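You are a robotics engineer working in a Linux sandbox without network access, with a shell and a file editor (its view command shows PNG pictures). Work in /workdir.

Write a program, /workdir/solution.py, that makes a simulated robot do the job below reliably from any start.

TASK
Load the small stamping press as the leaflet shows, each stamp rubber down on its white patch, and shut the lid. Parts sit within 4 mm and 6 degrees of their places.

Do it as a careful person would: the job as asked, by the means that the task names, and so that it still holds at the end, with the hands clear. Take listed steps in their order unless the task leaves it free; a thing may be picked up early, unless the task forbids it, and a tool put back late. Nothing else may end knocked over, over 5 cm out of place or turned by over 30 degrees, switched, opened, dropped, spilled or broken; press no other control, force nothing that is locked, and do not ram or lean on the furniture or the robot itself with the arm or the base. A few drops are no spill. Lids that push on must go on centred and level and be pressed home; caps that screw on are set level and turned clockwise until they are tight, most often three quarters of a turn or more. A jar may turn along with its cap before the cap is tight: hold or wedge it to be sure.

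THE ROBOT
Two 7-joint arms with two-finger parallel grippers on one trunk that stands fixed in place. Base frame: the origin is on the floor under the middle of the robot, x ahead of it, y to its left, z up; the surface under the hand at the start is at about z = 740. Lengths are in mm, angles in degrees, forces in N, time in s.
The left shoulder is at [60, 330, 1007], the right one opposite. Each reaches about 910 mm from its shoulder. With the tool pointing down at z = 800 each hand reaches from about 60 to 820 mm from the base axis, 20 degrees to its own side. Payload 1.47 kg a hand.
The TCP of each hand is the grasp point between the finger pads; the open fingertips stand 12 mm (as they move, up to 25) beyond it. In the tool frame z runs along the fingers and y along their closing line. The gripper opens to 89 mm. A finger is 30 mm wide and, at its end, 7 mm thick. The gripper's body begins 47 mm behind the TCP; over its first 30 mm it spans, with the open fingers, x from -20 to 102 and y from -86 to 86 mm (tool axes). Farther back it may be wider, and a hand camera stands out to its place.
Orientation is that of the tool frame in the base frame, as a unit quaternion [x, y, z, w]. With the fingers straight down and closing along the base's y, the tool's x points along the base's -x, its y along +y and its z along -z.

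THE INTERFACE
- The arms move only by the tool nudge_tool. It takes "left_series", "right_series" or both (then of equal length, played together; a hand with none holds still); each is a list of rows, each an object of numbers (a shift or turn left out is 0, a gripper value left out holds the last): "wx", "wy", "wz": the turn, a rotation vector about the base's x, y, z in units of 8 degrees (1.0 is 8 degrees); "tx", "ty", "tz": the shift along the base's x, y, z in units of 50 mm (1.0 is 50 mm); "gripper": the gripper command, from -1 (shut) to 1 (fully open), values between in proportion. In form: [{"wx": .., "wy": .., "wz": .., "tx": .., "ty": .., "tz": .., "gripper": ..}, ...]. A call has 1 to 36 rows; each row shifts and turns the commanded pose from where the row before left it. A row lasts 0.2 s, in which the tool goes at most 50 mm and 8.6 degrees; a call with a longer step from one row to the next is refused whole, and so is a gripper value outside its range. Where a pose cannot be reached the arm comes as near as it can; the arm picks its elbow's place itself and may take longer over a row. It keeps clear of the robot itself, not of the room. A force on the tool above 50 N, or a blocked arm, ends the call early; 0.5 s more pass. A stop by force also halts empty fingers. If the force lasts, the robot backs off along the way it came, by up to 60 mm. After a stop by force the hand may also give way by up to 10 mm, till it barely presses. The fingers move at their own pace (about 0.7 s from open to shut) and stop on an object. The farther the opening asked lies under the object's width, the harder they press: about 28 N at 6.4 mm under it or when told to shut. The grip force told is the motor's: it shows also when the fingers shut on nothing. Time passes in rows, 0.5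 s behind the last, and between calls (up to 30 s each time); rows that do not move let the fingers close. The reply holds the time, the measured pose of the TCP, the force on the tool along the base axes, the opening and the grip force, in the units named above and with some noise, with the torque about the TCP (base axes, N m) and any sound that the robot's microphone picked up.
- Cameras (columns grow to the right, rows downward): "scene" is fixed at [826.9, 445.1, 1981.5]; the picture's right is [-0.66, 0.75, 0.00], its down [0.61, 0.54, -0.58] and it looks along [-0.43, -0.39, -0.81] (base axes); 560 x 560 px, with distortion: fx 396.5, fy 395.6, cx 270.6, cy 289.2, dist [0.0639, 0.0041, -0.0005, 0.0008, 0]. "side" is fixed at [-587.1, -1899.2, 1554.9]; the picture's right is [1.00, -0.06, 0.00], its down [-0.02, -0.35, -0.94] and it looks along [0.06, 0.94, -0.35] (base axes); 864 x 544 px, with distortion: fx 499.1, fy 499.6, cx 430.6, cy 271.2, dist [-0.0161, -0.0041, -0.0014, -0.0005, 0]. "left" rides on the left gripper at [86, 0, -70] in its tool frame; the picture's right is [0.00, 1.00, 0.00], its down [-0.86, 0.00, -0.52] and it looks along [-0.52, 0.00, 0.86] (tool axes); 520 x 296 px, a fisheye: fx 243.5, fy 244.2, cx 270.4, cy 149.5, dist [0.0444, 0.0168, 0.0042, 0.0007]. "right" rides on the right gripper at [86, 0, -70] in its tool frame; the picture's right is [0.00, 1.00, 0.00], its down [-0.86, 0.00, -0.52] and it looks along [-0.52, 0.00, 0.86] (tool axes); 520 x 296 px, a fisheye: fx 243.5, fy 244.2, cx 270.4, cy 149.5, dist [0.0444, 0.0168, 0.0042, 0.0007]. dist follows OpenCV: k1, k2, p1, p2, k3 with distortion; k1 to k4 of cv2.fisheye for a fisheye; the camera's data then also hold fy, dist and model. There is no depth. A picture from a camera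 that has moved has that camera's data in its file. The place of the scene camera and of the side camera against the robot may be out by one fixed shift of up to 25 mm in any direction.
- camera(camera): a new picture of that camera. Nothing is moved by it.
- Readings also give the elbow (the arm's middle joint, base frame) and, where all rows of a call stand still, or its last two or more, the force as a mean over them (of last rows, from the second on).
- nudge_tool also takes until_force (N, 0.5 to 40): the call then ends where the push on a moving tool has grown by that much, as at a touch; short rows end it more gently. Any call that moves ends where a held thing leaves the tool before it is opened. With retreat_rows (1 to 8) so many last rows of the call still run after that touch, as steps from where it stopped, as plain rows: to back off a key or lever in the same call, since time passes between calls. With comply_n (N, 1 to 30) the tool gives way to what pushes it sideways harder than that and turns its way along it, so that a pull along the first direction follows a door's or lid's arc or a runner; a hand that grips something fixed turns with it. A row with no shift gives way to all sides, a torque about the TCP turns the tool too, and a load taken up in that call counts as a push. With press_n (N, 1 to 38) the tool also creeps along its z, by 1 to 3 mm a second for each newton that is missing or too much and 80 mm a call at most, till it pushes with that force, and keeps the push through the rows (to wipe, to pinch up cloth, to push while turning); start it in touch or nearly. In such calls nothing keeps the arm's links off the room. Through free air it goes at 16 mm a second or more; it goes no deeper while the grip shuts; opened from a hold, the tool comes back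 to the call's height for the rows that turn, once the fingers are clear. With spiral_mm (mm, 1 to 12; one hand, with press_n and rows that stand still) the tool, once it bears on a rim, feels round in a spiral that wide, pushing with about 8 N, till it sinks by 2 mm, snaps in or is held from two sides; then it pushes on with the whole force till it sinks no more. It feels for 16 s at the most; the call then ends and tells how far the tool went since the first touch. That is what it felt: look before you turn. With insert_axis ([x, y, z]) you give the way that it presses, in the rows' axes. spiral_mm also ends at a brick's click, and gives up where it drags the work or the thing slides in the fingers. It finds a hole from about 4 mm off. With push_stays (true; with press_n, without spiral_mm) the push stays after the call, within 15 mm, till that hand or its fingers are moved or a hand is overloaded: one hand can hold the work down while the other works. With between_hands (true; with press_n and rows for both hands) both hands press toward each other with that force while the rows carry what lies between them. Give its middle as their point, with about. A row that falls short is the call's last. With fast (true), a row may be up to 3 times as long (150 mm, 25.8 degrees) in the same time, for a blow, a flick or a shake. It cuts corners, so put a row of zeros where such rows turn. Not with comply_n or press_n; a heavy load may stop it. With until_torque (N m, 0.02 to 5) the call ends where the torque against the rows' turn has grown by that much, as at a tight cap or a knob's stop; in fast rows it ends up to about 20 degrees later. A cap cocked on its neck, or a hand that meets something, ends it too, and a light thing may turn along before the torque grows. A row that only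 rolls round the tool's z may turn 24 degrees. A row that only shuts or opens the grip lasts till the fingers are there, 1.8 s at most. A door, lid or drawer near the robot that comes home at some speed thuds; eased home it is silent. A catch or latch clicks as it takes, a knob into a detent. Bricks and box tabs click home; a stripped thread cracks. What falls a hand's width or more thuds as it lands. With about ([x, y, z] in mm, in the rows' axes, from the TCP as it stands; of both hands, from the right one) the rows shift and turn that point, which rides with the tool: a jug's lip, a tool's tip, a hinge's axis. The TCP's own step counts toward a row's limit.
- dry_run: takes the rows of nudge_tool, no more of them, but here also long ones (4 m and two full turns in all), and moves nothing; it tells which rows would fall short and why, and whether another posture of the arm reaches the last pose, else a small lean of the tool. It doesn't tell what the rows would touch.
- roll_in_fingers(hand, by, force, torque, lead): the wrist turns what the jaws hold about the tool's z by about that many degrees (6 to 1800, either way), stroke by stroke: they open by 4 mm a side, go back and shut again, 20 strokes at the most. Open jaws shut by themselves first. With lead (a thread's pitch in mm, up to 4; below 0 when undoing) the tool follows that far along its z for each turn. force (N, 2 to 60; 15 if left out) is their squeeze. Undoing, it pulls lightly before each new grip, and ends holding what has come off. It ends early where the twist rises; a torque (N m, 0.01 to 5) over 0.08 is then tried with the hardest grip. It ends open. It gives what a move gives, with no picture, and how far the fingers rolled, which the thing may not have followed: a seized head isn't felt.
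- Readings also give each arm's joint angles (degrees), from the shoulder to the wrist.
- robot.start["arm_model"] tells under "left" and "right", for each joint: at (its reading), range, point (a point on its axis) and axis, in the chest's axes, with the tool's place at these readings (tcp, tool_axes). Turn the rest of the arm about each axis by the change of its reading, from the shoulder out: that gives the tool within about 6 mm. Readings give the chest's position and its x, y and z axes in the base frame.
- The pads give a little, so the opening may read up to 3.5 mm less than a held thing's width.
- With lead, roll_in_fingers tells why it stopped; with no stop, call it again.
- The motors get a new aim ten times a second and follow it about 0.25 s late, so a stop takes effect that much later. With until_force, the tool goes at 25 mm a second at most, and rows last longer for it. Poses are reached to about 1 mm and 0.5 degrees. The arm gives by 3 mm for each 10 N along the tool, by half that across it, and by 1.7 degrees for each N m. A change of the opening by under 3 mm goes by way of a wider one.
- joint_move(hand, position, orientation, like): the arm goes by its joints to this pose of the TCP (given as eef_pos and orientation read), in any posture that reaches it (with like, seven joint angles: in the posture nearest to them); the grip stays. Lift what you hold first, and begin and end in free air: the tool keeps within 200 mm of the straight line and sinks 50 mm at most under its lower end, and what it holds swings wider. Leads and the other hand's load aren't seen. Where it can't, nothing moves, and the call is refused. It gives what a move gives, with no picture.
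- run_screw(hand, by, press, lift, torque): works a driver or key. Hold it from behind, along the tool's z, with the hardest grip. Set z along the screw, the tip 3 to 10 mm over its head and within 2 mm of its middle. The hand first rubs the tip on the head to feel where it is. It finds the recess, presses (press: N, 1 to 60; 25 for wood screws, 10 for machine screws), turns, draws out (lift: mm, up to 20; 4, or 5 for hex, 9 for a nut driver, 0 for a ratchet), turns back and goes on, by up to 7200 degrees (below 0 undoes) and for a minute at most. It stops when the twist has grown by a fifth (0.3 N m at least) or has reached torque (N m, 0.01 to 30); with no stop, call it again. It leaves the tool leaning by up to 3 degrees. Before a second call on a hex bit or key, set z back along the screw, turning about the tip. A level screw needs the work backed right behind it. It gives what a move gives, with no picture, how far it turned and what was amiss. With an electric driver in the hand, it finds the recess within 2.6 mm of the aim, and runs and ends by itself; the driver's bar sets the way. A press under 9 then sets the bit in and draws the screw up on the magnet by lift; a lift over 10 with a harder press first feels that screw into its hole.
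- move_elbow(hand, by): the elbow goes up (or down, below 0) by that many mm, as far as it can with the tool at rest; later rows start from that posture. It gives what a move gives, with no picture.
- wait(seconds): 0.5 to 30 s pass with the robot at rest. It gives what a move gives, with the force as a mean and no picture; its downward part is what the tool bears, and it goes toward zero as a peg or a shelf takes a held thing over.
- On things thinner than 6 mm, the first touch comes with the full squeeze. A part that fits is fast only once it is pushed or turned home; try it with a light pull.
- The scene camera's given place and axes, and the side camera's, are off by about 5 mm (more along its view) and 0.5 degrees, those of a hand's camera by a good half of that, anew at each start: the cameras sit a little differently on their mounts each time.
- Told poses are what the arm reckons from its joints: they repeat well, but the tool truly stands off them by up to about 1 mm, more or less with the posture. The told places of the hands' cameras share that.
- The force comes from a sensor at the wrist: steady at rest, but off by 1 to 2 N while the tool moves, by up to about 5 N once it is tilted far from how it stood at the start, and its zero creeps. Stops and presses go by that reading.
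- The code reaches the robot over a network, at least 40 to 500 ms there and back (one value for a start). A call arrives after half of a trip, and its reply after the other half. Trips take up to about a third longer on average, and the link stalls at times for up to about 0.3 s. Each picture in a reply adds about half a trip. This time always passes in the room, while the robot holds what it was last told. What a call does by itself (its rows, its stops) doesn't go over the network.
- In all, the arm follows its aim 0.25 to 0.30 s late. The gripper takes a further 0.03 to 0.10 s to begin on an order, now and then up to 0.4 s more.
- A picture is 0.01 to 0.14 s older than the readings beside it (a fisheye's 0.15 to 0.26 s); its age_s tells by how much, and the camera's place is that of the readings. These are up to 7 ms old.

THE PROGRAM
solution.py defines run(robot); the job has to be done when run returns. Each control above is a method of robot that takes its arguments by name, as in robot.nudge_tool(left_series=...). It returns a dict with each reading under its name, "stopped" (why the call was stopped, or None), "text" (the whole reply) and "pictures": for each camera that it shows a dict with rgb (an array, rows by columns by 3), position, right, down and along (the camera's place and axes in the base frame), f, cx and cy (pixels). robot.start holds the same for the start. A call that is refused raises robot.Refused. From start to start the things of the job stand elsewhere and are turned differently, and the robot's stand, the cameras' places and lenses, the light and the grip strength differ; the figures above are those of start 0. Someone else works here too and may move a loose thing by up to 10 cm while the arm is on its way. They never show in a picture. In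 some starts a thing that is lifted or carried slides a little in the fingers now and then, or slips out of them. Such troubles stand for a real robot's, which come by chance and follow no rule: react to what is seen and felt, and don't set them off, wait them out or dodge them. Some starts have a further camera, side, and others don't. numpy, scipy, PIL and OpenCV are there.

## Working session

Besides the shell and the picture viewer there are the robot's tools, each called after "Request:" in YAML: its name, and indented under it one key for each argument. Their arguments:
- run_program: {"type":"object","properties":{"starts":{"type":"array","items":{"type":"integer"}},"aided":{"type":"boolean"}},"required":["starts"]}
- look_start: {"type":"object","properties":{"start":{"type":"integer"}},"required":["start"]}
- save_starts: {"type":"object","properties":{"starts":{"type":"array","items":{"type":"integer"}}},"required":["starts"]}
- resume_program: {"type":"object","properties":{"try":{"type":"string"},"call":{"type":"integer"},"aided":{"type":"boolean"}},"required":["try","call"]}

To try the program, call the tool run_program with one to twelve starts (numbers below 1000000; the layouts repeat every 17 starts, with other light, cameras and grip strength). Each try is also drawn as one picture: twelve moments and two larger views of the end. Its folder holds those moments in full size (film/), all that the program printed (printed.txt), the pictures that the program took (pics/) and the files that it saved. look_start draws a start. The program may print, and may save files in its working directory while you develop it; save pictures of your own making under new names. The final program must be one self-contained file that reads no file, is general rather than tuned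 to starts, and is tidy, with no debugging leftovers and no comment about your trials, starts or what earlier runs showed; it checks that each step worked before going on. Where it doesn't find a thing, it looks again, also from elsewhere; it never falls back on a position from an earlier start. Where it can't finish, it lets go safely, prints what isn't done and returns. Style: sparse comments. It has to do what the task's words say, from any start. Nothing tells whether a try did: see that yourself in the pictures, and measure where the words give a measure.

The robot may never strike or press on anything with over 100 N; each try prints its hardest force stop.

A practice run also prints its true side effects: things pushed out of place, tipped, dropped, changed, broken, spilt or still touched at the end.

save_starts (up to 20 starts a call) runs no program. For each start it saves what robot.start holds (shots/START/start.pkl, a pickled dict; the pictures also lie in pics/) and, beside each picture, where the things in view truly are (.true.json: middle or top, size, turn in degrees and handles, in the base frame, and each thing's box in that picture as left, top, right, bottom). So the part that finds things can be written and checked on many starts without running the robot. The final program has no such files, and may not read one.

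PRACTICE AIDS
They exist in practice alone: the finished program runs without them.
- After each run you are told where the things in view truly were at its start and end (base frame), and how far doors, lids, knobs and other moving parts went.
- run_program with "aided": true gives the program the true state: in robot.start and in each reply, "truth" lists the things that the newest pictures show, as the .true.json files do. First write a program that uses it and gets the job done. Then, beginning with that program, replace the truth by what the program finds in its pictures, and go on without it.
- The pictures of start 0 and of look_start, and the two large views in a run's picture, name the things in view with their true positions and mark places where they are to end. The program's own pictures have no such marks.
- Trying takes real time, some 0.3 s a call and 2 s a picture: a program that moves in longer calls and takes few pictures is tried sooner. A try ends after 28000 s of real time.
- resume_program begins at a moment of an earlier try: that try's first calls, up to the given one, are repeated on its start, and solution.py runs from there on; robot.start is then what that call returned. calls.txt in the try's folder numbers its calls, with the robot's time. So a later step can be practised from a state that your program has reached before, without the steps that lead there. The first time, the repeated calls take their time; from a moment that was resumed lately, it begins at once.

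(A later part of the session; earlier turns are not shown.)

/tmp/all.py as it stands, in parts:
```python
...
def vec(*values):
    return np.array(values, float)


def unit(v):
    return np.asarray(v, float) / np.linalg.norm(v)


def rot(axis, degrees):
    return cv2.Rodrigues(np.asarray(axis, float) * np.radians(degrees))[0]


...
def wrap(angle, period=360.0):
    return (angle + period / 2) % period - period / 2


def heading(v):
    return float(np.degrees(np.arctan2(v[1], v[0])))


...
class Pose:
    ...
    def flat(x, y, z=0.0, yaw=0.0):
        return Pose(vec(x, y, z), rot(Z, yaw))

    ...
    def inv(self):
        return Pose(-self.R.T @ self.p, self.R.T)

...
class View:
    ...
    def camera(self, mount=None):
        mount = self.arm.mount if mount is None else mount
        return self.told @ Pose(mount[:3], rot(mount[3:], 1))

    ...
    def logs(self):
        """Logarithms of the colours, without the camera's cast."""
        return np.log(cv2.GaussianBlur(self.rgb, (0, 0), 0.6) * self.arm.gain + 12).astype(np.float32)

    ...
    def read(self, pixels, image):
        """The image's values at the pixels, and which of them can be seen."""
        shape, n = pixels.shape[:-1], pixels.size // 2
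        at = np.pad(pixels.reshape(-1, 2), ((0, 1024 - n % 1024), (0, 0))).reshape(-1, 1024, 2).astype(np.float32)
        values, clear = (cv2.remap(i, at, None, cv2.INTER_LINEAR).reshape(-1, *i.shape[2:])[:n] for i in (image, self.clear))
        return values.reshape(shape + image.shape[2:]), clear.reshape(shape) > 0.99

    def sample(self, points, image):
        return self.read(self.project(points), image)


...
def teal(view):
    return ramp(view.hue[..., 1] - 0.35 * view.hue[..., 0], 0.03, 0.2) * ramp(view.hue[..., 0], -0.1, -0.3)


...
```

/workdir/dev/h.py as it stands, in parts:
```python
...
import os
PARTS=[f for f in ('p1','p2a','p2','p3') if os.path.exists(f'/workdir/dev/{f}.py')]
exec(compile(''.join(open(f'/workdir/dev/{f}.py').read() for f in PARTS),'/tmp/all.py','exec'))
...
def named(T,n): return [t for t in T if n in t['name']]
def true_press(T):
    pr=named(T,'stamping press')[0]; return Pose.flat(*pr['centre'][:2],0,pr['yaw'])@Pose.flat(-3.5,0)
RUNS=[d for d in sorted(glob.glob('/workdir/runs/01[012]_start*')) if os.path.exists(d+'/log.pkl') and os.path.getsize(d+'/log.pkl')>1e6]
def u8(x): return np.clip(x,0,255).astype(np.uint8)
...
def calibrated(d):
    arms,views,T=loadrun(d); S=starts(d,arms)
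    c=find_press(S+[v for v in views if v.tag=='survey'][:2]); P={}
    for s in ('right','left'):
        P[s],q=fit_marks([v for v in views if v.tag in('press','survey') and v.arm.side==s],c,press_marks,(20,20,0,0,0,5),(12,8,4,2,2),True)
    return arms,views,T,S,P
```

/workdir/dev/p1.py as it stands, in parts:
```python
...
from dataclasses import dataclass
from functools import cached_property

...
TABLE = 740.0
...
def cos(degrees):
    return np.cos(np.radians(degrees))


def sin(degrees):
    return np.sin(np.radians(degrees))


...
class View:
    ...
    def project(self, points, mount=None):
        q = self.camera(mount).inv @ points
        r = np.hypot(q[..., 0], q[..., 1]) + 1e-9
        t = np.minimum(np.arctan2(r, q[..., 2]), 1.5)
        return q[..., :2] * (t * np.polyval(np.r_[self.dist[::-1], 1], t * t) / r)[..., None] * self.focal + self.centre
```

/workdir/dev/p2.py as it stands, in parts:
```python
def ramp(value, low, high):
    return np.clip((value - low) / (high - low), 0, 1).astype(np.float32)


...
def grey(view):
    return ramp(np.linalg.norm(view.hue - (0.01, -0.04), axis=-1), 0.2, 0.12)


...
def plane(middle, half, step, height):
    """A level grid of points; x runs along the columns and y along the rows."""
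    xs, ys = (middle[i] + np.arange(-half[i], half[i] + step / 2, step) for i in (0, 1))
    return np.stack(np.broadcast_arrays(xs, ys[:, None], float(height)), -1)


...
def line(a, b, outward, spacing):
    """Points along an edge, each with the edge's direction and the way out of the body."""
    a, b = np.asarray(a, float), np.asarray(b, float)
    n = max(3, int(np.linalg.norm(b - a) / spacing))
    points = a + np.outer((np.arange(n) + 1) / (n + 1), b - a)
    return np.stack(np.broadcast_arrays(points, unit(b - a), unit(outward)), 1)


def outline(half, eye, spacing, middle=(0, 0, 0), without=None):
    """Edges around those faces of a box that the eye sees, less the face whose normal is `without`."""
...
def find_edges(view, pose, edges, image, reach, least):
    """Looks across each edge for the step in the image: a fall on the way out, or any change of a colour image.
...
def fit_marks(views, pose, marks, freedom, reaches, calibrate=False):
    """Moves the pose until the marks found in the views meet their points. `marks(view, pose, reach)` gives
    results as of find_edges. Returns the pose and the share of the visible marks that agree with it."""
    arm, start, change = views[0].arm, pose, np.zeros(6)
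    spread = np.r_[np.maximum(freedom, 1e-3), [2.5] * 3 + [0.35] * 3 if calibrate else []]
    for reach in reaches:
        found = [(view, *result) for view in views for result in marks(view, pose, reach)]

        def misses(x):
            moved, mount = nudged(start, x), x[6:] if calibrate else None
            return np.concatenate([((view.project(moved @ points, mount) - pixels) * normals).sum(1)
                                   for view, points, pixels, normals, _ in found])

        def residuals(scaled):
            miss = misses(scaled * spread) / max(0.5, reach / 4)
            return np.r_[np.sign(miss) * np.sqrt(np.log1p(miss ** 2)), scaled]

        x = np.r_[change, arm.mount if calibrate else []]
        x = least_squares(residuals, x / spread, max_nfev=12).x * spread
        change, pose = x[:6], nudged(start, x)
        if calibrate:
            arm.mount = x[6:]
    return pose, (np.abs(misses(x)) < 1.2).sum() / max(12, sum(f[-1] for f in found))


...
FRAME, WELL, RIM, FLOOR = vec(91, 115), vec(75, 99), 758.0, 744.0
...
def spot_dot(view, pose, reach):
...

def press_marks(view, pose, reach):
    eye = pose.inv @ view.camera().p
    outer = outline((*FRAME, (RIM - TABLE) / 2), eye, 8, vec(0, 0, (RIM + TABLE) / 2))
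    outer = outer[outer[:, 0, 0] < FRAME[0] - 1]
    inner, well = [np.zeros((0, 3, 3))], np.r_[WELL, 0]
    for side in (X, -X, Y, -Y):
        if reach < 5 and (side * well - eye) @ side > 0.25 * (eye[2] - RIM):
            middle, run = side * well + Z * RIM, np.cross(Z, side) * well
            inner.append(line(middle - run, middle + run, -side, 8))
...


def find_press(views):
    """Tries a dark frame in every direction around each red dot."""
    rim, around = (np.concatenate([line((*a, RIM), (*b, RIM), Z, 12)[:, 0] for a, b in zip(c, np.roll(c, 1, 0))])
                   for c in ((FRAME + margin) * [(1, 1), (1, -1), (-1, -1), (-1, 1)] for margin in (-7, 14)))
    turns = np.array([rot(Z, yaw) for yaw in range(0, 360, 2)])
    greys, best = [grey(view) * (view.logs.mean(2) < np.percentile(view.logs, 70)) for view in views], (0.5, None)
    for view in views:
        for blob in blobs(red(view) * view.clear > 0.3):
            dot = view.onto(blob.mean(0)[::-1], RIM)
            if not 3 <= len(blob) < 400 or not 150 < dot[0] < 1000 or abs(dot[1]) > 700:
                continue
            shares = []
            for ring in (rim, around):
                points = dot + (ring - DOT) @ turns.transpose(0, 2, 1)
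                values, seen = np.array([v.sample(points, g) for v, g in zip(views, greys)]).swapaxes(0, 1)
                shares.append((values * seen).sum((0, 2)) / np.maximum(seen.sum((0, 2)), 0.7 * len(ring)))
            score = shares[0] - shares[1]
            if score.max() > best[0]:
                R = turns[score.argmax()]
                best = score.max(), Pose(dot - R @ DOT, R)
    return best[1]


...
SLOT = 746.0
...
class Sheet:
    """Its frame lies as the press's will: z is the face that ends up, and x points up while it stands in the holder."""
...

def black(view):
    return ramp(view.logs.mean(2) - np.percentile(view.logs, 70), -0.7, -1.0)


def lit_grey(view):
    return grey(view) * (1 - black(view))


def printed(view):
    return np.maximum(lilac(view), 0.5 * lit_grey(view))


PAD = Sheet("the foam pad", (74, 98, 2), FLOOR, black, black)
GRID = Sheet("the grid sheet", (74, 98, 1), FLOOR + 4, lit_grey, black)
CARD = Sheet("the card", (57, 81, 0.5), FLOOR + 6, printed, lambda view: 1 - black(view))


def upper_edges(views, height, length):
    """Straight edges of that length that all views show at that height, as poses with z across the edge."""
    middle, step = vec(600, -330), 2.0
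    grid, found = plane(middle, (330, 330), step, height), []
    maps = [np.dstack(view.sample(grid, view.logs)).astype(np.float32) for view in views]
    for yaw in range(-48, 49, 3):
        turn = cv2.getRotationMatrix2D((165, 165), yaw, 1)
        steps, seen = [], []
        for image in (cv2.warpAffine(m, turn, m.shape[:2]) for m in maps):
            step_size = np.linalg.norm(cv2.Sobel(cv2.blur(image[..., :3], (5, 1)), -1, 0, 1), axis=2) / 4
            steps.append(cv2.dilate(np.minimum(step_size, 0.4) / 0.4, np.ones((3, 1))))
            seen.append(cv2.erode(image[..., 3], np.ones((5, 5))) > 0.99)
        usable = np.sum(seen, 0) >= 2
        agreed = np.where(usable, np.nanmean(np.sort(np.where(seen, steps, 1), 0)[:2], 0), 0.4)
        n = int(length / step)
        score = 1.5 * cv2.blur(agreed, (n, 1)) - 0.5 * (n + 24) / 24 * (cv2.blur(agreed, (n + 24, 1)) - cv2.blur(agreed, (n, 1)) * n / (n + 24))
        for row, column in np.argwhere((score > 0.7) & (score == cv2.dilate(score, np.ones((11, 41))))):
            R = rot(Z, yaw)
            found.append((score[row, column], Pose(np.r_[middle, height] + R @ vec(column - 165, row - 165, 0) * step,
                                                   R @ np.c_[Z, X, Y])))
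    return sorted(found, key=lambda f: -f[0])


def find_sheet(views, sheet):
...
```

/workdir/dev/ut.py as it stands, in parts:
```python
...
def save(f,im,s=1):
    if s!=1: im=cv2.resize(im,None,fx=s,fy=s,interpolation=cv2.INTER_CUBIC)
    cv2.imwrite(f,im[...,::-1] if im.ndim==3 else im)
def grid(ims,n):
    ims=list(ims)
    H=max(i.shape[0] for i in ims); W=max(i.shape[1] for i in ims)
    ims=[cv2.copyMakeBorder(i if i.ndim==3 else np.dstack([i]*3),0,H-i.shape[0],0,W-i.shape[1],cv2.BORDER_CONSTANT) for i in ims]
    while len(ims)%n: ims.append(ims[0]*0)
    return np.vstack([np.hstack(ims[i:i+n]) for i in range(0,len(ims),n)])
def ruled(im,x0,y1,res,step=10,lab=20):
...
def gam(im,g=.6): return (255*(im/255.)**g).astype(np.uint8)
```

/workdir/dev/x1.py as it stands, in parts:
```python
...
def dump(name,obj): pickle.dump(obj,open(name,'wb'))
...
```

View /workdir/v/a.png

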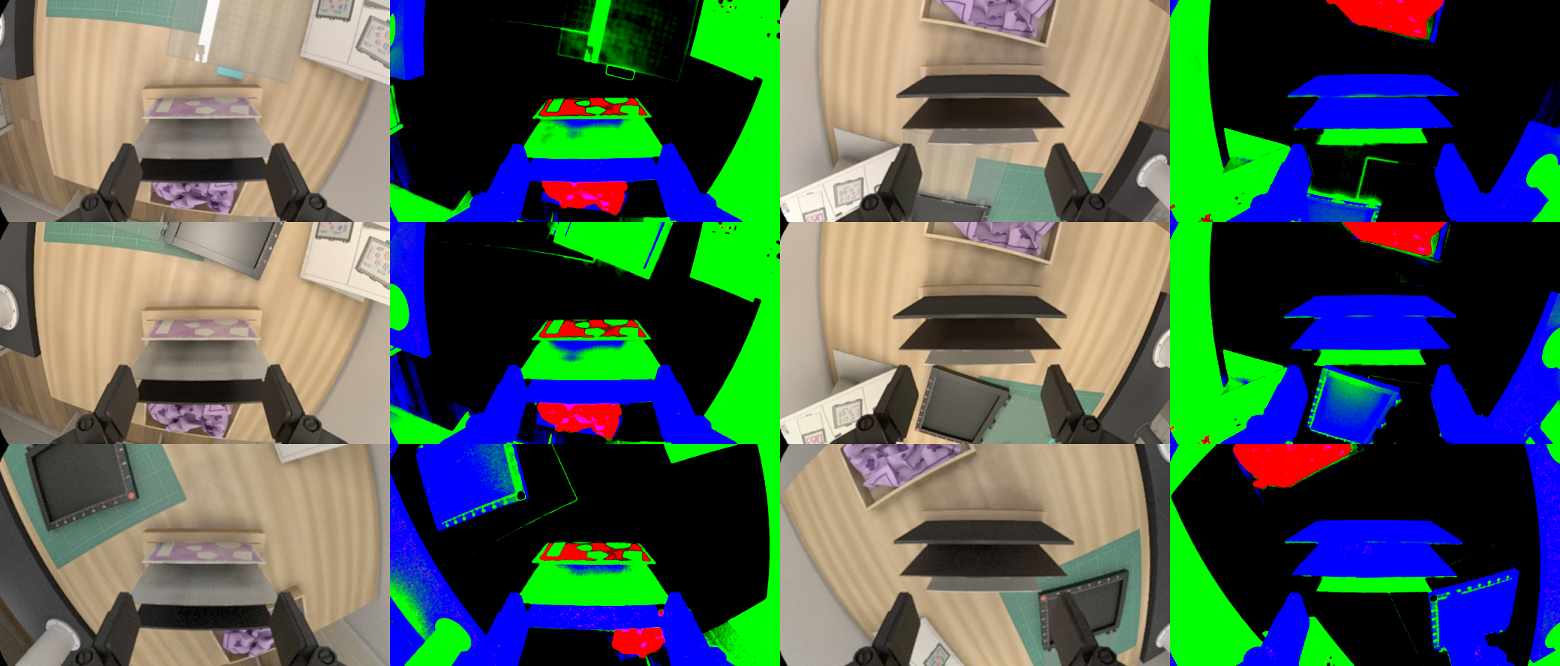

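```bash
cd /workdir; python3 - <<'EOF'
s=open('dev/p2.py').read()
a=s.index("def press_marks"); b=s.index("def find_press")
s=s[:a]+'''def press_marks(view, pose, reach):
    eye = pose.inv @ view.camera().p
    outer = outline((*FRAME, 8.5), eye, 8, Z * (RIM - 8.5))
    outer = outer[outer[:, 0, 0] < FRAME[0] - 1]
    if reach > 4:
        return [find_edges(view, pose, outer, grey(view), reach, 0.3), spot_dot(view, pose, reach)]
    inner, well = [np.zeros((0, 3, 3))], np.r_[WELL, 0]
    for side in (X, -X, Y, -Y):
        if (side * well - eye) @ side > 0.25 * (eye[2] - RIM):
            middle, run = side * well + Z * RIM, np.cross(Z, side) * well
            inner.append(line(middle - run, middle + run, -side, 8))
    return [find_edges(view, pose, outer, view.rgb, reach, 14), spot_dot(view, pose, reach),
            find_edges(view, pose, np.concatenate(inner), view.rgb.mean(2), reach, 6)]


'''+s[b:]
s=s.replace("[2.5] * 3 + [0.35] * 3 if calibrate","[2, 2, 3.5, 0.3, 0.3, 0.3] if calibrate")
a=s.index("def black(view)")
s=s[:a]+'''def black(view):
    return ramp(view.logs.mean(2) - np.percentile(view.logs, 70), -0.7, -1.0)


def lit_grey(view):
    return grey(view) * (1 - black(view))


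PAD = Sheet("the foam pad", (74, 98, 2), FLOOR, black, black)
GRID = Sheet("the grid sheet", (74, 98, 1), FLOOR + 4, lit_grey, black)
CARD = Sheet("the card", (57, 81, 0.5), FLOOR + 6, lilac, grey)


def upper_edges(views, near, height, length):
    """Straight edges of that length that the views agree on at that height, as poses with z across the edge."""
    step, half, found = 2.0, 150, []
    maps = [np.dstack(view.sample(plane(near, (half * step,) * 2, step, height), view.logs)).astype(np.float32)
            for view in views]
    for yaw in range(-51, 52, 3):
        steps, seen = [], []
        for image in (cv2.warpAffine(m, cv2.getRotationMatrix2D((half, half), yaw, 1), m.shape[:2]) for m in maps):
            change = np.linalg.norm(cv2.Sobel(cv2.blur(image[..., :3], (5, 1)), -1, 0, 1), axis=2)
            steps.append(cv2.dilate(np.tanh(change), np.ones((3, 1))))
            seen.append(cv2.erode(image[..., 3], np.ones((5, 5))) > 0.99)
        agreed = np.where(np.sum(seen, 0) >= 2, np.where(seen, steps, 1).min(0), 0.5).astype(np.float32)
        kernel = np.r_[np.full(12, -0.5 / 24), np.full(int(length / step), step / length), np.full(12, -0.5 / 24)]
        score = cv2.GaussianBlur(cv2.filter2D(agreed, -1, kernel[None]), (0, 0), 1)
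        for row, column in np.argwhere((score > 0.35) & (score == cv2.dilate(score, np.ones((11, 41))))):
            R = rot(Z, yaw)
            middle = np.r_[near[:2], height] + R @ vec(column - half, row - half, 0) * step
            found.append((score[row, column], Pose(middle, R @ np.c_[Z, X, Y])))
    return sorted(found, key=lambda f: -f[0])[:60]


def find_sheet(views, sheet, near):
    """Needs views of both its sides."""
    half = np.array(sheet.half, float)
    strip = plane((half[0] - 18, 0), (8, half[1] - 10), 4, 0)
    looks = [(view, sheet.face(view), sheet.back(view)) for view in views]

    def likeness(pose):
        shares = {1: [0], -1: [0]}
        for view, face, back in looks:
            sight = unit(view.camera().p - pose @ (X * half[0])) @ pose.R[:, 2]
            values, seen = view.sample(pose @ strip, face if sight > 0 else back)
            if abs(sight) > 0.12 and seen.mean() > 0.4:
                shares[np.sign(sight)].append(values[seen].mean())
        return min(1.0, 2.5 * max(shares[1]), 2.5 * max(shares[-1])) * (max(shares[1]) + max(shares[-1]) + 2) / 4

    def marks(view, pose, reach):
        edges = outline(half, pose.inv @ view.camera().p, 5)
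        return [find_edges(view, pose, edges[edges[:, 0, 0] > half[0] - 55], view.rgb, reach, 10)]

    poses = [(score, edge @ Pose(-X * half[0], rot(X, flip)))
             for score, edge in upper_edges(views, near, SLOT + 2 * half[0], 2 * half[1]) for flip in (0, 180)]
    score, pose = max(((score * likeness(pose), pose) for score, pose in poses), key=lambda f: f[0], default=(0, None))
    if score < 0.3:
        return None
    pose, share = fit_marks(views, pose, marks, (1, 10, 10, 4, 0.5, 0.5), (8, 4, 2, 2))
    return pose, share, score
'''
open('dev/p2.py','w').write(s)
EOF
cat > /tmp/a.py <<'EOF'
exec(open('/workdir/dev/h.py').read())
if __name__=='__main__':
  for d in RUNS:
    arms,views,T,S,P=calibrated(d); print(d[-8:],[(true_press(T).inv@P[s].p)[:2] for s in P],arms['right'].mount)
    rk=[v for v in views if v.tag=='rack']
    if not rk: continue
    for sh,n in ((PAD,'foam'),(GRID,'grid'),(CARD,'card')):
        t=named(T,n)[0]; G=Pose.flat(*t['centre'],t['yaw']); out=[]
        for vs in (rk[::2],rk):
            t0=time.time(); r=find_sheet(vs,sh,vec(600,-350))
            out.append(r and (G.inv@r[0].p,round(wrap(heading(r[0].R[:,2])-t['yaw']-180),1),round(r[1],2),round(r[2],2)))
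        print('  ',n,str(out).replace('np.float64','').replace('np.float32','').replace('array',''),round(time.time()-t0,1))
EOF
python3 /tmp/a.py
```

```text
_start11 [array([ 0.81, -0.25]), array([1.84, 0.82])] [-0.35  0.62 -3.5   0.35  0.13  0.19]
0_start2 [array([0.85, 0.45]), array([2.11, 0.35])] [-1.87 -0.13 -1.04  0.02  0.22 -0.01]
_start22 [array([-0.01, -0.3 ]), array([-0.11,  0.43])] [-0.06  0.11 -6.83 -0.13  0.17  0.06]
   foam [(([-0.3 ,  0.53,  1.41]), -179.6, (0.88), (0.63)), (([-0.45,  0.28,  0.76]), -179.6, (0.87), (0.88))] 0.7
   grid [(([ 0.9 , 21.25, -0.64]), 0.6, (0.66), (0.61)), (([ 0.88,  0.29, -0.33]), 0.4, (0.86), (0.76))] 0.7
   card [(([0.18, 0.8 , 0.01]), 0.5, (0.92), (0.65)), (([-0.07,  0.93, -0.13]), 0.5, (0.92), (0.79))] 0.6
_start24 [array([-0.89,  1.03]), array([-1.37, -0.03])] [ 3.18 -0.03 -6.85 -0.33 -0.08  0.29]
   foam [(([-0.61, -0.84,  0.99]), 179.8, (0.99), (0.63)), (([-1.37, -0.86,  0.96]), 179.8, (0.99), (0.88))] 0.6
   grid [(([ 2.19, 24.97, -0.55]), -0.1, (0.66), (0.61)), (([ 2.72,  1.  , -0.29]), -0.2, (0.84), (0.83))] 0.5
   card [(([1.37, 0.25, 0.21]), -0.1, (0.88), (0.62)), (([1.02, 0.15, 0.01]), -0.1, (0.91), (0.76))] 0.6
_start27 [array([ 0.77, -0.56]), array([-0.34, -1.33])] [-1.59 -1.32  0.7   0.11  0.13 -0.14]
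   foam [(([ 1.15, -1.12,  0.91]), 180.0, (0.96), (0.63)), (([-0.03, -1.26,  1.03]), 180.0, (0.98), (0.87))] 0.6
   grid [(([ -0.36, -16.13,  -0.35]), 0.0, (0.67), (0.61)), (([-0.36,  0.42, -0.3 ]), 0.1, (0.77), (0.82))] 0.6
   card [(([-0.23,  0.26, -0.09]), 0.2, (0.94), (0.68)), (([-0.45,  0.44, -0.18]), 0.1, (0.93), (0.78))] 0.6
_start30 [array([0.23, 0.87]), array([-0.98,  1.11])] [-2.05  1.23  2.92 -0.36 -0.12 -0.26]
   foam [(([-0.02,  0.52,  1.01]), 179.8, (0.83), (0.65)), (([-0.65,  0.86,  1.02]), 179.8, (0.9), (0.87))] 0.6
   grid [(([ 1.56, 15.01, -0.64]), -0.0, (0.74), (0.62)), (([ 0.58,  0.01, -0.53]), -0.1, (0.88), (0.88))] 0.7
   card [(([ 1.33, -0.6 , -0.29]), -0.1, (0.96), (0.69)), (([ 1.06, -0.64, -0.47]), -0.1, (0.94), (0.8))] 0.6
_start32 [array([-0.33,  0.32]), array([-0.69, -0.29])] [-2.    0.55 -5.64 -0.18  0.43 -0.18]
   foam [(([-1.17,  0.58,  0.99]), 179.9, (0.93), (0.63)), (([-1.45,  0.63,  0.95]), 180.0, (0.97), (0.88))] 0.7
   grid [(([  1.56, -21.06,  -0.94]), -0.2, (0.65), (0.6)), (([ 0.64, -0.44, -0.79]), -0.0, (0.86), (0.77))] 0.7
   card [(([ 1.05, -1.  , -0.3 ]), -0.1, (0.94), (0.66)), (([ 0.69, -1.06, -0.34]), -0.0, (0.96), (0.78))] 0.6
```

```bash
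cd /workdir; cat > /tmp/a.py <<'EOF'
exec(open('/workdir/dev/h.py').read())
from ut import ruled
acc={}
for d in RUNS[2:]:
    arms,views,T,S,P=calibrated(d)
    for v in views:
        if v.tag!='close': continue
        for n in 'star butterfly daisy greeting heart leaf'.split():
            t=named(T,n)[0]; G=Pose.flat(*t['centre'][:2],756,-90)
            g=G@plane((0,0),(36 if n=='greeting' else 23,12 if n=='greeting' else 23),.125,0)
            c,ok=v.sample(g,v.rgb*v.arm.gain.astype(np.float32))
            ray=G.p-v.camera().p
            if ok.all() and np.linalg.norm(ray)<200 and -ray[2]/np.linalg.norm(ray)>.8: acc.setdefault(n,[]).append(c)
out={}
for n,l in acc.items():
    l=sorted(l,key=lambda c:-c[60:-60,60:-60].std()/c[60:-60,60:-60].mean()); ref=l[0]; al=[]
    for c in l[:14]:
        W=np.eye(2,3,dtype=np.float32); m=np.zeros(ref.shape[:2],np.uint8); 
        if n=='greeting': m[30:-30,40:-40]=1
        else: cv2.circle(m,(184,184),110 if n!='daisy' else 150,1,-1)
        try: cc,W=cv2.findTransformECC(ref.min(2),c.min(2),W,cv2.MOTION_EUCLIDEAN,(3,60,1e-5),m,5)
        except Exception as e: continue
        if cc>.85: al.append((W,c))
    Wm=np.mean([w for w,c in al],0); 
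    im=np.mean([cv2.warpAffine(c/np.percentile(c,95)*230,w,ref.shape[1::-1],flags=cv2.WARP_INVERSE_MAP|1) for w,c in al],0)
    out[n]=cv2.warpAffine(im,Wm,ref.shape[1::-1]); print(n,len(l),len(al))
pickle.dump(out,open('v/avg.pkl','wb'))
ims=[ruled(u8(out[n][::-1]),-23,23,.125,5,10) for n in 'star butterfly daisy heart leaf'.split()]
g=ruled(cv2.resize(u8(out['greeting'][::-1]),None,fx=1.9,fy=1.9),-36,12,.125/1.9,5,5)
save('v/a.png',grid([grid(ims,3),g],1))
EOF
python3 /tmp/a.py
```

```text
star 17 1
butterfly 25 13
daisy 25 13
greeting 16 2
heart 14 14
leaf 9 9
```

View /workdir/v/a.png

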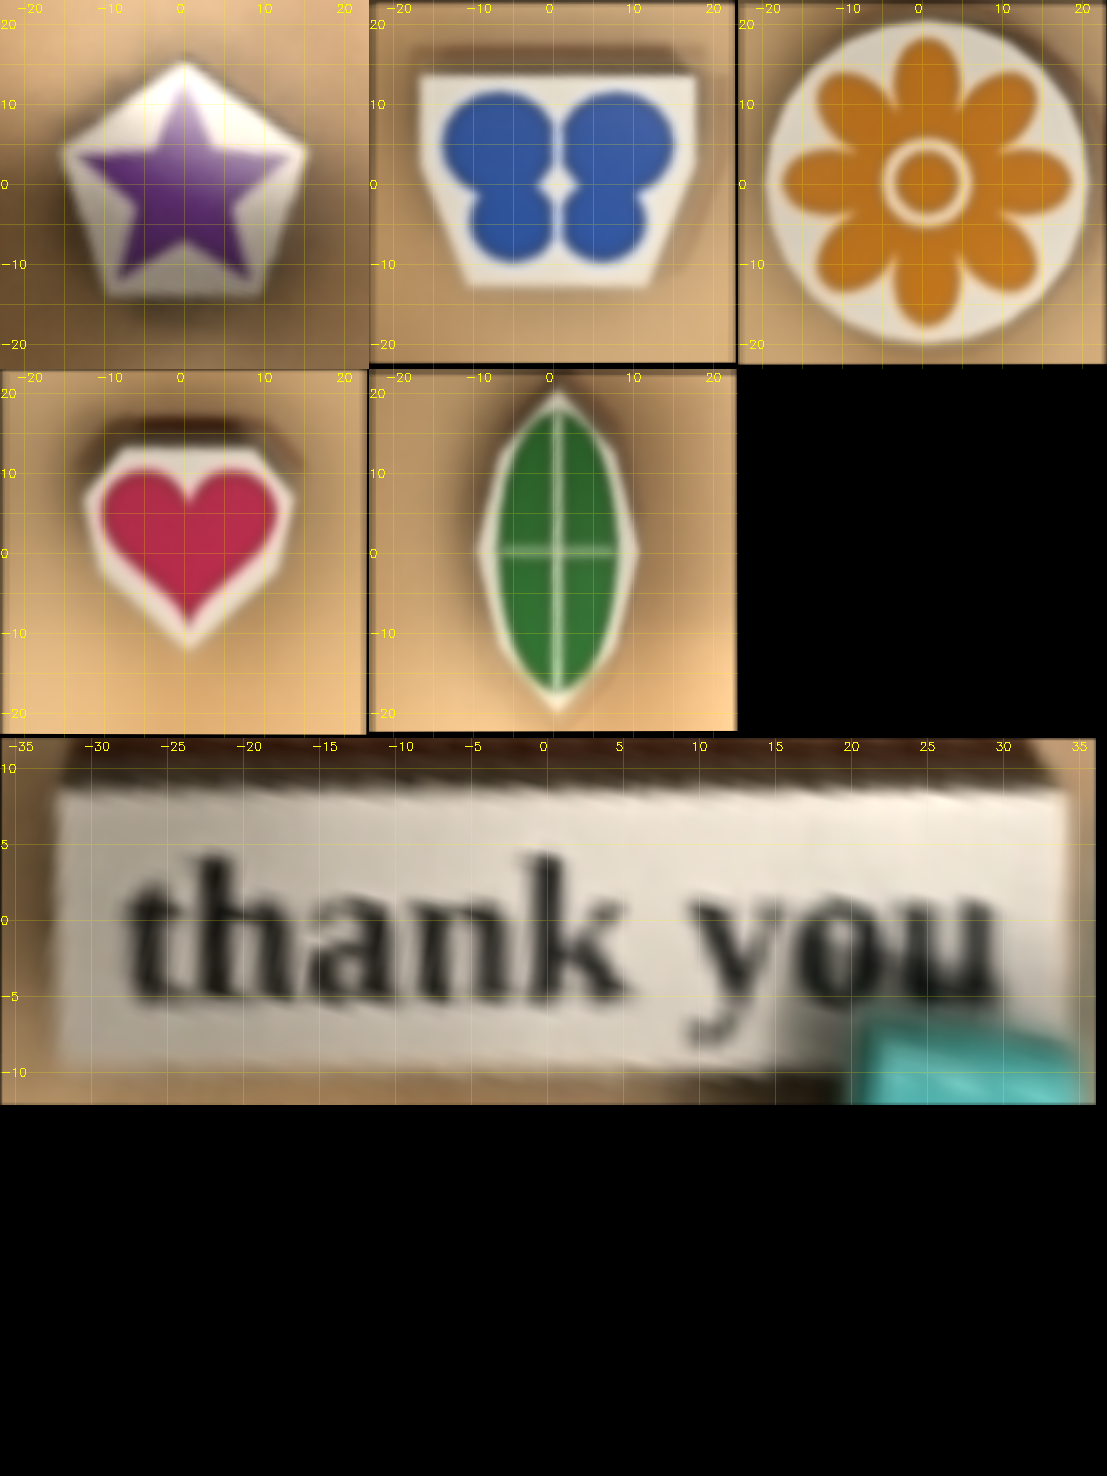

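```bash
cd /workdir; cat > dev/p2c.py <<'EOF'


# ---------------------------------------------------------------- finding the stamps and magnets

def ellipse(x, y, a, b, turn=0.0):
    t = np.arange(0, 360, 10)
    return np.c_[a * cos(t), b * sin(t)] @ rot(Z, turn)[:2, :2].T + (x, y)


def bar(x0, y0, x1, y1, width):
    side = unit((y0 - y1, x1 - x0)) * width / 2
    return np.array([(x0, y0) + side, (x1, y1) + side, (x1, y1) - side, (x0, y0) - side])


def mirrored(*points):
    return np.array(list(points) + [(-x, y) for x, y in reversed(points) if x], float)


def paint(shapes, half, fine):
    """Fills polygons given in mm into a mask laid out like plane((0, 0), half, 1 / fine)."""
    mask = np.zeros([int(2 * h * fine) + 1 for h in half[::-1]], np.uint8)
    for shape in shapes:
        cv2.fillPoly(mask, [np.int32((shape + half) * fine * 16)], 1, shift=4)
    return mask


def contour_edges(mask, half, fine, height, spacing):
    edges = []
    for contour in cv2.findContours(mask, cv2.RETR_LIST, cv2.CHAIN_APPROX_NONE)[0]:
        points = np.c_[contour[:, 0] / fine - half, np.full(len(contour), height)]
        ahead, behind = np.roll(points, -fine // 2, 0) - points, points - np.roll(points, fine // 2, 0)
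        for i in range(0, len(points), int(spacing * fine)):
            if len(points) > 2 * fine and unit(ahead[i]) @ unit(behind[i]) > 0.85:
                along = unit(ahead[i] + behind[i])
                edges.append((points[i], along, np.cross(Z, along)))
    return np.array(edges)


class Kind:
    """A small part. Its frame is in its middle, with its top at z = 4 and its picture upright along y."""
    least_match, least_fit, rolls = 0.55, 0.55, (0,)

    def __init__(self, name, shape, grips, symmetry):
        self.name, self.shape, self.grips, self.symmetry = name, np.asarray(shape, float), grips, symmetry
        self.half = (int(np.linalg.norm(self.shape, axis=1).max()) + 5,) * 2

    def spot(self, view, near, radius, step):
        """Matches the part's top in a level cut through `near`. Returns (score, pose) pairs, best first."""
        n, size = int(self.half[0] / step), int(radius / step)
        values, seen = view.sample(plane(near, ((n + size) * step,) * 2, step, near[2] + 4), self.features(view))
        values = values.reshape(*seen.shape, -1)
        if not seen.any():
            return []
        values = np.where(seen[..., None], values - values[seen].mean(0), 0).astype(np.float32)
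        squares, yaws, scores = (values ** 2).sum(2), np.arange(0, self.symmetry, 7.5), []
        for yaw in yaws:
            turn = cv2.getRotationMatrix2D((8 * self.half[0],) * 2, -yaw, 1 / (8 * step))
            turn[:, 2] += n - 8 * self.half[0]
            layers = cv2.warpAffine(self.template(step), turn, (2 * n + 1,) * 2)
            weight = layers[..., -1] / layers[..., -1].sum()
            pattern = layers[..., :-1] - np.tensordot(weight, layers[..., :-1], 2)
            mean = cv2.filter2D(values, -1, weight).reshape(values.shape)
            spread = cv2.filter2D(squares, -1, weight) - (mean ** 2).sum(2)
            power = np.tensordot(weight, pattern ** 2, 2).sum()
            match = cv2.matchTemplate(values, pattern * weight[..., None], cv2.TM_CCORR)
            scores.append(match / np.sqrt(power * (np.maximum(spread[n:-n, n:-n], 0) + 0.04 * power)))
        best, which = np.max(scores, 0), np.argmax(scores, 0)
        peaks = np.argwhere((best > self.least_match) & (best == ndimage.maximum_filter(best, int(11 / step) | 1)))
        found = [(float(best[r, c]), Pose.flat(*(near[:2] + vec(c - size, r - size) * step), near[2], yaws[which[r, c]]))
                 for r, c in peaks if seen[r + n, c + n]]
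        return sorted(found, key=lambda f: -f[0])

    def like(self, pose, other):
        """The pose that looks the same as `pose` and is turned least from `other`."""
        turn = wrap(other.yaw - pose.yaw)
        return pose @ Pose.flat(0, 0, 0, turn - wrap(turn, self.symmetry))


class Stamp(Kind):
    def __init__(self, name, shape, grips, symmetry, colour, ink, white=()):
        super().__init__(f"the {name} stamp", shape, grips, symmetry)
        self.colour = vec(*colour)
        self.body = paint([self.shape], self.half, 8)
        self.ink = paint(ink, self.half, 8) & ~paint(white, self.half, 8)
        self.edges = [contour_edges(mask, self.half[0], 8, 4, 1.5) for mask in (self.body, self.ink)]

    @staticmethod
    def features(view):
        return np.dstack([view.logs.mean(2), 1.5 * view.hue])

    @cache
    def template(self, step):
        rgb = np.where(self.ink[..., None], self.colour, np.where(self.body[..., None], vec(215, 212, 200), vec(150, 120, 90)))
        logs = np.log(cv2.GaussianBlur(rgb, (0, 0), 5 * step) + 12)
        weight = cv2.dilate(self.body, cv2.getStructuringElement(cv2.MORPH_ELLIPSE, (25, 25)))
        return np.dstack([logs.mean(2), 1.5 * (logs[..., ::2] - logs[..., 1:2]), weight]).astype(np.float32)

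    def marks(self, view, pose, reach):
        white = view.rgb.min(2)
        return [find_edges(view, pose, self.edges[0], white, reach, 8),
                find_edges(view, pose, self.edges[1], -white, reach, 8)]


class Magnet(Kind):
    rolls = (0, 90, -90, 180)
    features = staticmethod(teal)

    @cache
    def template(self, step):
        body = paint([self.shape], self.half, 8)
        weight = cv2.dilate(body, cv2.getStructuringElement(cv2.MORPH_ELLIPSE, (65, 65)))
        return np.dstack([cv2.GaussianBlur(body.astype(np.float32), (0, 0), 12), weight]).astype(np.float32)

    @staticmethod
    def marks(view, pose, reach):
        edges = outline((20, 6, 3), pose.inv @ view.camera().p, 1.5, Z, without=-Z)
        return [find_edges(view, pose, edges, teal(view), reach, 0.2)]


def heart_shape():
    t = np.arange(0, 360, 6)
    return 0.69 * np.c_[16 * sin(t) ** 3, 13 * cos(t) - 5 * cos(2 * t) - 2 * cos(3 * t) - cos(4 * t)] + (0, 1.7)


def star_shape(*radii):
    t = 90 + np.arange(0, 360, 72 // len(radii))
    return np.c_[cos(t), sin(t)] * np.tile(radii, 5)[:, None]


def thank_you():
    stems = [(-27.2, -4.7, 3), (-22.5, -4.7, 4.7), (-18.6, -4.7, 1.4), (-15.8, -4.4, -1.6), (-12.2, -4.7, 1.2),
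             (-8.4, -4.7, 1.9), (-4.5, -4.7, 1.4), (-0.8, -4.7, 4.7), (16.7, -3.6, 0.8), (20.3, -3.6, 0.8),
             (23.7, -4.2, 1.9), (27.7, -4.7, 1.9)]
    strokes = [(-28.5, 1.4, -25, 1.4, 0.9), (-22, 1, -19, 1.4, 1), (-16, 1.3, -12.5, 1.5, 0.9), (-16, -1.4, -12, -1.1, 0.8),
               (-16, -4.4, -12, -4.2, 0.8), (-8, 1, -5, 1.4, 1), (0, -1.6, 3.5, 1.7, 0.9), (1.2, -1.2, 4, -4.7, 1.7),
               (9.6, 1.9, 12.3, -4.2, 1.7), (14.6, 1.9, 11, -6.8, 0.9), (17, 1.5, 20, 1.5, 0.9),
               (17, -4.3, 20, -4.3, 0.9), (24, -4.3, 27, -3.8, 1)]
    return [bar(x, low, x, high, 1.8) for x, low, high in stems] + [bar(*s) for s in strokes]


STAR = Stamp("star", star_shape(16), range(18, 180, 36), 72, (110, 55, 140), [star_shape(14.1, 6.3)])
BUTTERFLY = Stamp("butterfly", mirrored((16.9, 13), (17, 2), (11, -13)), (90, 0), 360, (55, 90, 165),
                  [ellipse(s * x, y, r, r) for s in (-1, 1) for x, y, r in ((7.4, 4.6, 6.8), (5.6, -4.9, 5.1))])
DAISY = Stamp("daisy", ellipse(0, 0, 20, 20), range(0, 180, 15), 45, (195, 120, 35),
              [ellipse(11.7 * cos(t), 11.7 * sin(t), 6.3, 4.2, t) for t in range(0, 360, 45)] + [ellipse(0, 0, 9, 9)],
              [np.r_[ellipse(0, 0, 5.6, 5.6)[[*range(36), 0]], ellipse(0, 0, 4.1, 4.1)[[*range(36), 0]]]])
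GREETING = Stamp("greeting", mirrored((33, 9), (33, -9)), (90,), 360, (35, 35, 35), thank_you())
LEAF = Stamp("leaf", mirrored((0, 20), (7, 12), (10, 0), (7, -12), (0, -20)), (14, 166), 180, (55, 115, 55),
             [ellipse(0, 0, 7.5, 17.4)], [bar(0, -18, 0, 18, 1), bar(-8, 0, 8, 0, 0.8)])
HEART = Stamp("heart", mirrored((8, 12.5), (13, 6.3), (10.7, -2.8), (0, -12.5)), (90,), 360, (185, 45, 75), [heart_shape()])
MAGNET = Magnet("a magnet", mirrored((20, 6), (20, -6)), (90,), 180)


def crossing(views, points):
    """Where the lines of sight to the points come nearest each other, and how near."""
    eyes = [view.camera().p for view in views]
    across = [np.eye(3) - np.outer(d, d) for d in (unit(point - eye) for point, eye in zip(points, eyes))]
    middle = np.linalg.solve(sum(across), sum(a @ eye for a, eye in zip(across, eyes)))
    return middle, 2 * np.linalg.norm(across[0] @ (middle - eyes[0]))


def locate(views, kind, guess, radius):
    """The part's full pose from two close views, or None."""
    pairs = []
    for (s, a), (t, b) in itertools.product(*(kind.spot(view, guess.p, radius, 1.25)[:4] for view in views)):
        top, gap = crossing(views, [a.p + 4 * Z, b.p + 4 * Z])
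        if gap < 7 and TABLE - 6 < top[2] < TABLE + 40 and abs(wrap(a.yaw - b.yaw, min(kind.symmetry, 180))) < 25:
            pairs.append((s + t - np.linalg.norm(top - guess.p) / 100, Pose(top - 4 * Z, (a if s > t else b).R)))
    for _, pose in sorted(pairs, key=lambda f: -f[0])[:3]:
        starts = [pose @ Pose(np.zeros(3), rot(X, roll) @ rot(Z, turn)) for roll in kind.rolls
                  for turn in ((0, 180) if kind is GREETING else (0,))]
        pose, share = max((fit_marks(views, start, kind.marks, (5, 5, 6, 8, 12, 10), (8, 4, 2, 2)) for start in starts),
                          key=lambda f: f[1])
        if share > kind.least_fit:
            return kind.like(pose, guess), share
    return None
EOF
sed -i 's/from functools import cached_property/from functools import cache, cached_property/' dev/p1.py
sed -i "s/('p1','p2a','p2','p3')/('p1','p2a','p2','p2c','p2d','p3')/" dev/h.py
cat >> dev/h.py <<'EOF'
KINDS=dict(star=STAR,butterfly=BUTTERFLY,daisy=DAISY,greeting=GREETING,leaf=LEAF,heart=HEART)
def tilt(p): return np.degrees(np.arccos(np.clip(p.R[2,2],-1,1)))
def overlay(v,items,c,half=60,s=3):
    u=v.project(c); x,y=int(u[0])-half,int(u[1])-half
    M=np.array([[s,0,-x*s],[0,s,-y*s]],float); im=cv2.warpAffine(gam(u8(v.rgb),.8),M,(2*half*s,2*half*s),flags=cv2.INTER_CUBIC)
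    for pts in items:
        for q in v.project(pts): cv2.circle(im,(int(round((q[0]-x)*s)),int(round((q[1]-y)*s))),1,(255,0,0),-1)
    return im
EOF
cat > /tmp/a.py <<'EOF'
exec(open('/workdir/dev/h.py').read())
ims=[]
for d in RUNS[2:]:
    arms,views,T,S,P=calibrated(d); cl=[v for v in views if v.tag=='close']; print(d[-8:])
    for a,b in zip(cl[::2],cl[1::2]):
        t=a.extra; n=t['name'].split()[0]; kind=KINDS.get(n,MAGNET)
        G=Pose.flat(*t['centre'],t['yaw']+(180 if kind is not MAGNET else 0)); t0=time.time()
        r=locate([a,b],kind,G+vec(5,-6,3),40)
        print('  ',n,t['tilt'],r and (G.inv@r[0].p,round(wrap(r[0].yaw-G.yaw),1),round(float(tilt(r[0]))),round(float(r[1]),2)),round(time.time()-t0,1))
        if kind is MAGNET and (t['tilt'] or not r or r[1]<.8) and len(ims)<24:
            for v in (a,b): ims.append(overlay(v,[r[0]@outline((20,6,3),r[0].inv@v.camera().p,1.5,Z,-Z)[:,0]] if r else [],G.p,42))
save('v/a.png',grid(ims,6))
EOF
python3 /tmp/a.py
```

```text
_start22
   teal 0 (array([2.14, 0.17, 2.25]), 4.0, 44, 0.78) 0.3
   teal 0 (array([-2.19,  0.07,  1.62]), 5.2, 90, 0.55) 0.3
   teal 90 None 0.1
   teal 19 (array([ 0.31,  1.31, -1.64]), 6.9, 26, 0.73) 0.3
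   greeting 180 (array([-0.15,  0.84,  1.1 ]), 0.2, 2, 0.96) 1.0
   heart 180 (array([-0.09,  1.53,  1.18]), -0.2, 1, 1.0) 0.6
   butterfly 180 (array([-0.14,  0.76,  1.44]), -0.1, 1, 1.0) 0.6
_start24
   teal 0 (array([1.97, 1.27, 1.91]), 1.0, 74, 0.57) 0.3
   teal 0 None 0.3
   teal 0 (array([-0.13, -0.51, -0.31]), 1.0, 26, 0.94) 0.3
   teal 0 None 0.1
   greeting 180 (array([0.04, 0.94, 0.19]), 0.2, 1, 0.98) 0.9
   heart 180 (array([0.23, 0.51, 0.16]), -0.5, 1, 1.0) 0.5
   butterfly 180 (array([0.37, 1.27, 0.55]), 0.0, 0, 1.0) 0.6
_start27
   teal 0 None 0.1
   teal 0 (array([ 0.55,  1.24, -1.71]), 0.2, 8, 0.66) 0.3
   teal 0 (array([ 1.84,  3.47, 19.84]), 73.2, 13, 0.82) 0.3
   teal 0 (array([ 0.15,  0.12, -1.05]), 4.3, 37, 0.84) 0.3
   greeting 180 (array([0.45, 1.03, 0.1 ]), 0.1, 2, 0.98) 0.9
   heart 180 (array([0.79, 1.02, 0.44]), -0.2, 1, 1.0) 0.5
   butterfly 180 (array([0.58, 1.35, 0.63]), -0.1, 1, 1.0) 0.6
_start30
   teal 90 None 0.1
   teal 0 (array([-0.4 , -1.55,  0.  ]), -2.6, 12, 0.65) 0.3
   teal 0 (array([ 0.84, -1.35, -0.89]), 5.5, 37, 0.84) 0.3
   teal 0 (array([0.15, 0.8 , 0.65]), 11.2, 98, 0.59) 0.3
   greeting 180 (array([1.34, 0.29, 0.9 ]), 0.3, 1, 0.97) 0.9
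   heart 180 (array([1.48, 0.6 , 0.62]), -0.2, 1, 1.0) 0.5
   butterfly 180 (array([1.48, 0.09, 0.98]), 0.0, 0, 1.0) 0.6
_start32
   teal 0 (array([ 1.17, -1.1 ,  4.52]), 0.2, 80, 0.68) 0.3
   teal 0 (array([-1.72, -3.34, -0.31]), 11.1, 99, 0.6) 0.3
   teal 13 (array([-1.07, -1.83, -0.05]), -3.5, 92, 0.6) 0.3
   teal 90 None 0.1
   greeting 180 None 0.6
   heart 180 (array([0.71, 0.17, 0.24]), -0.1, 1, 1.0) 0.5
   butterfly 180 (array([ 0.86, -0.17,  0.47]), -0.2, 1, 1.0) 0.6
```

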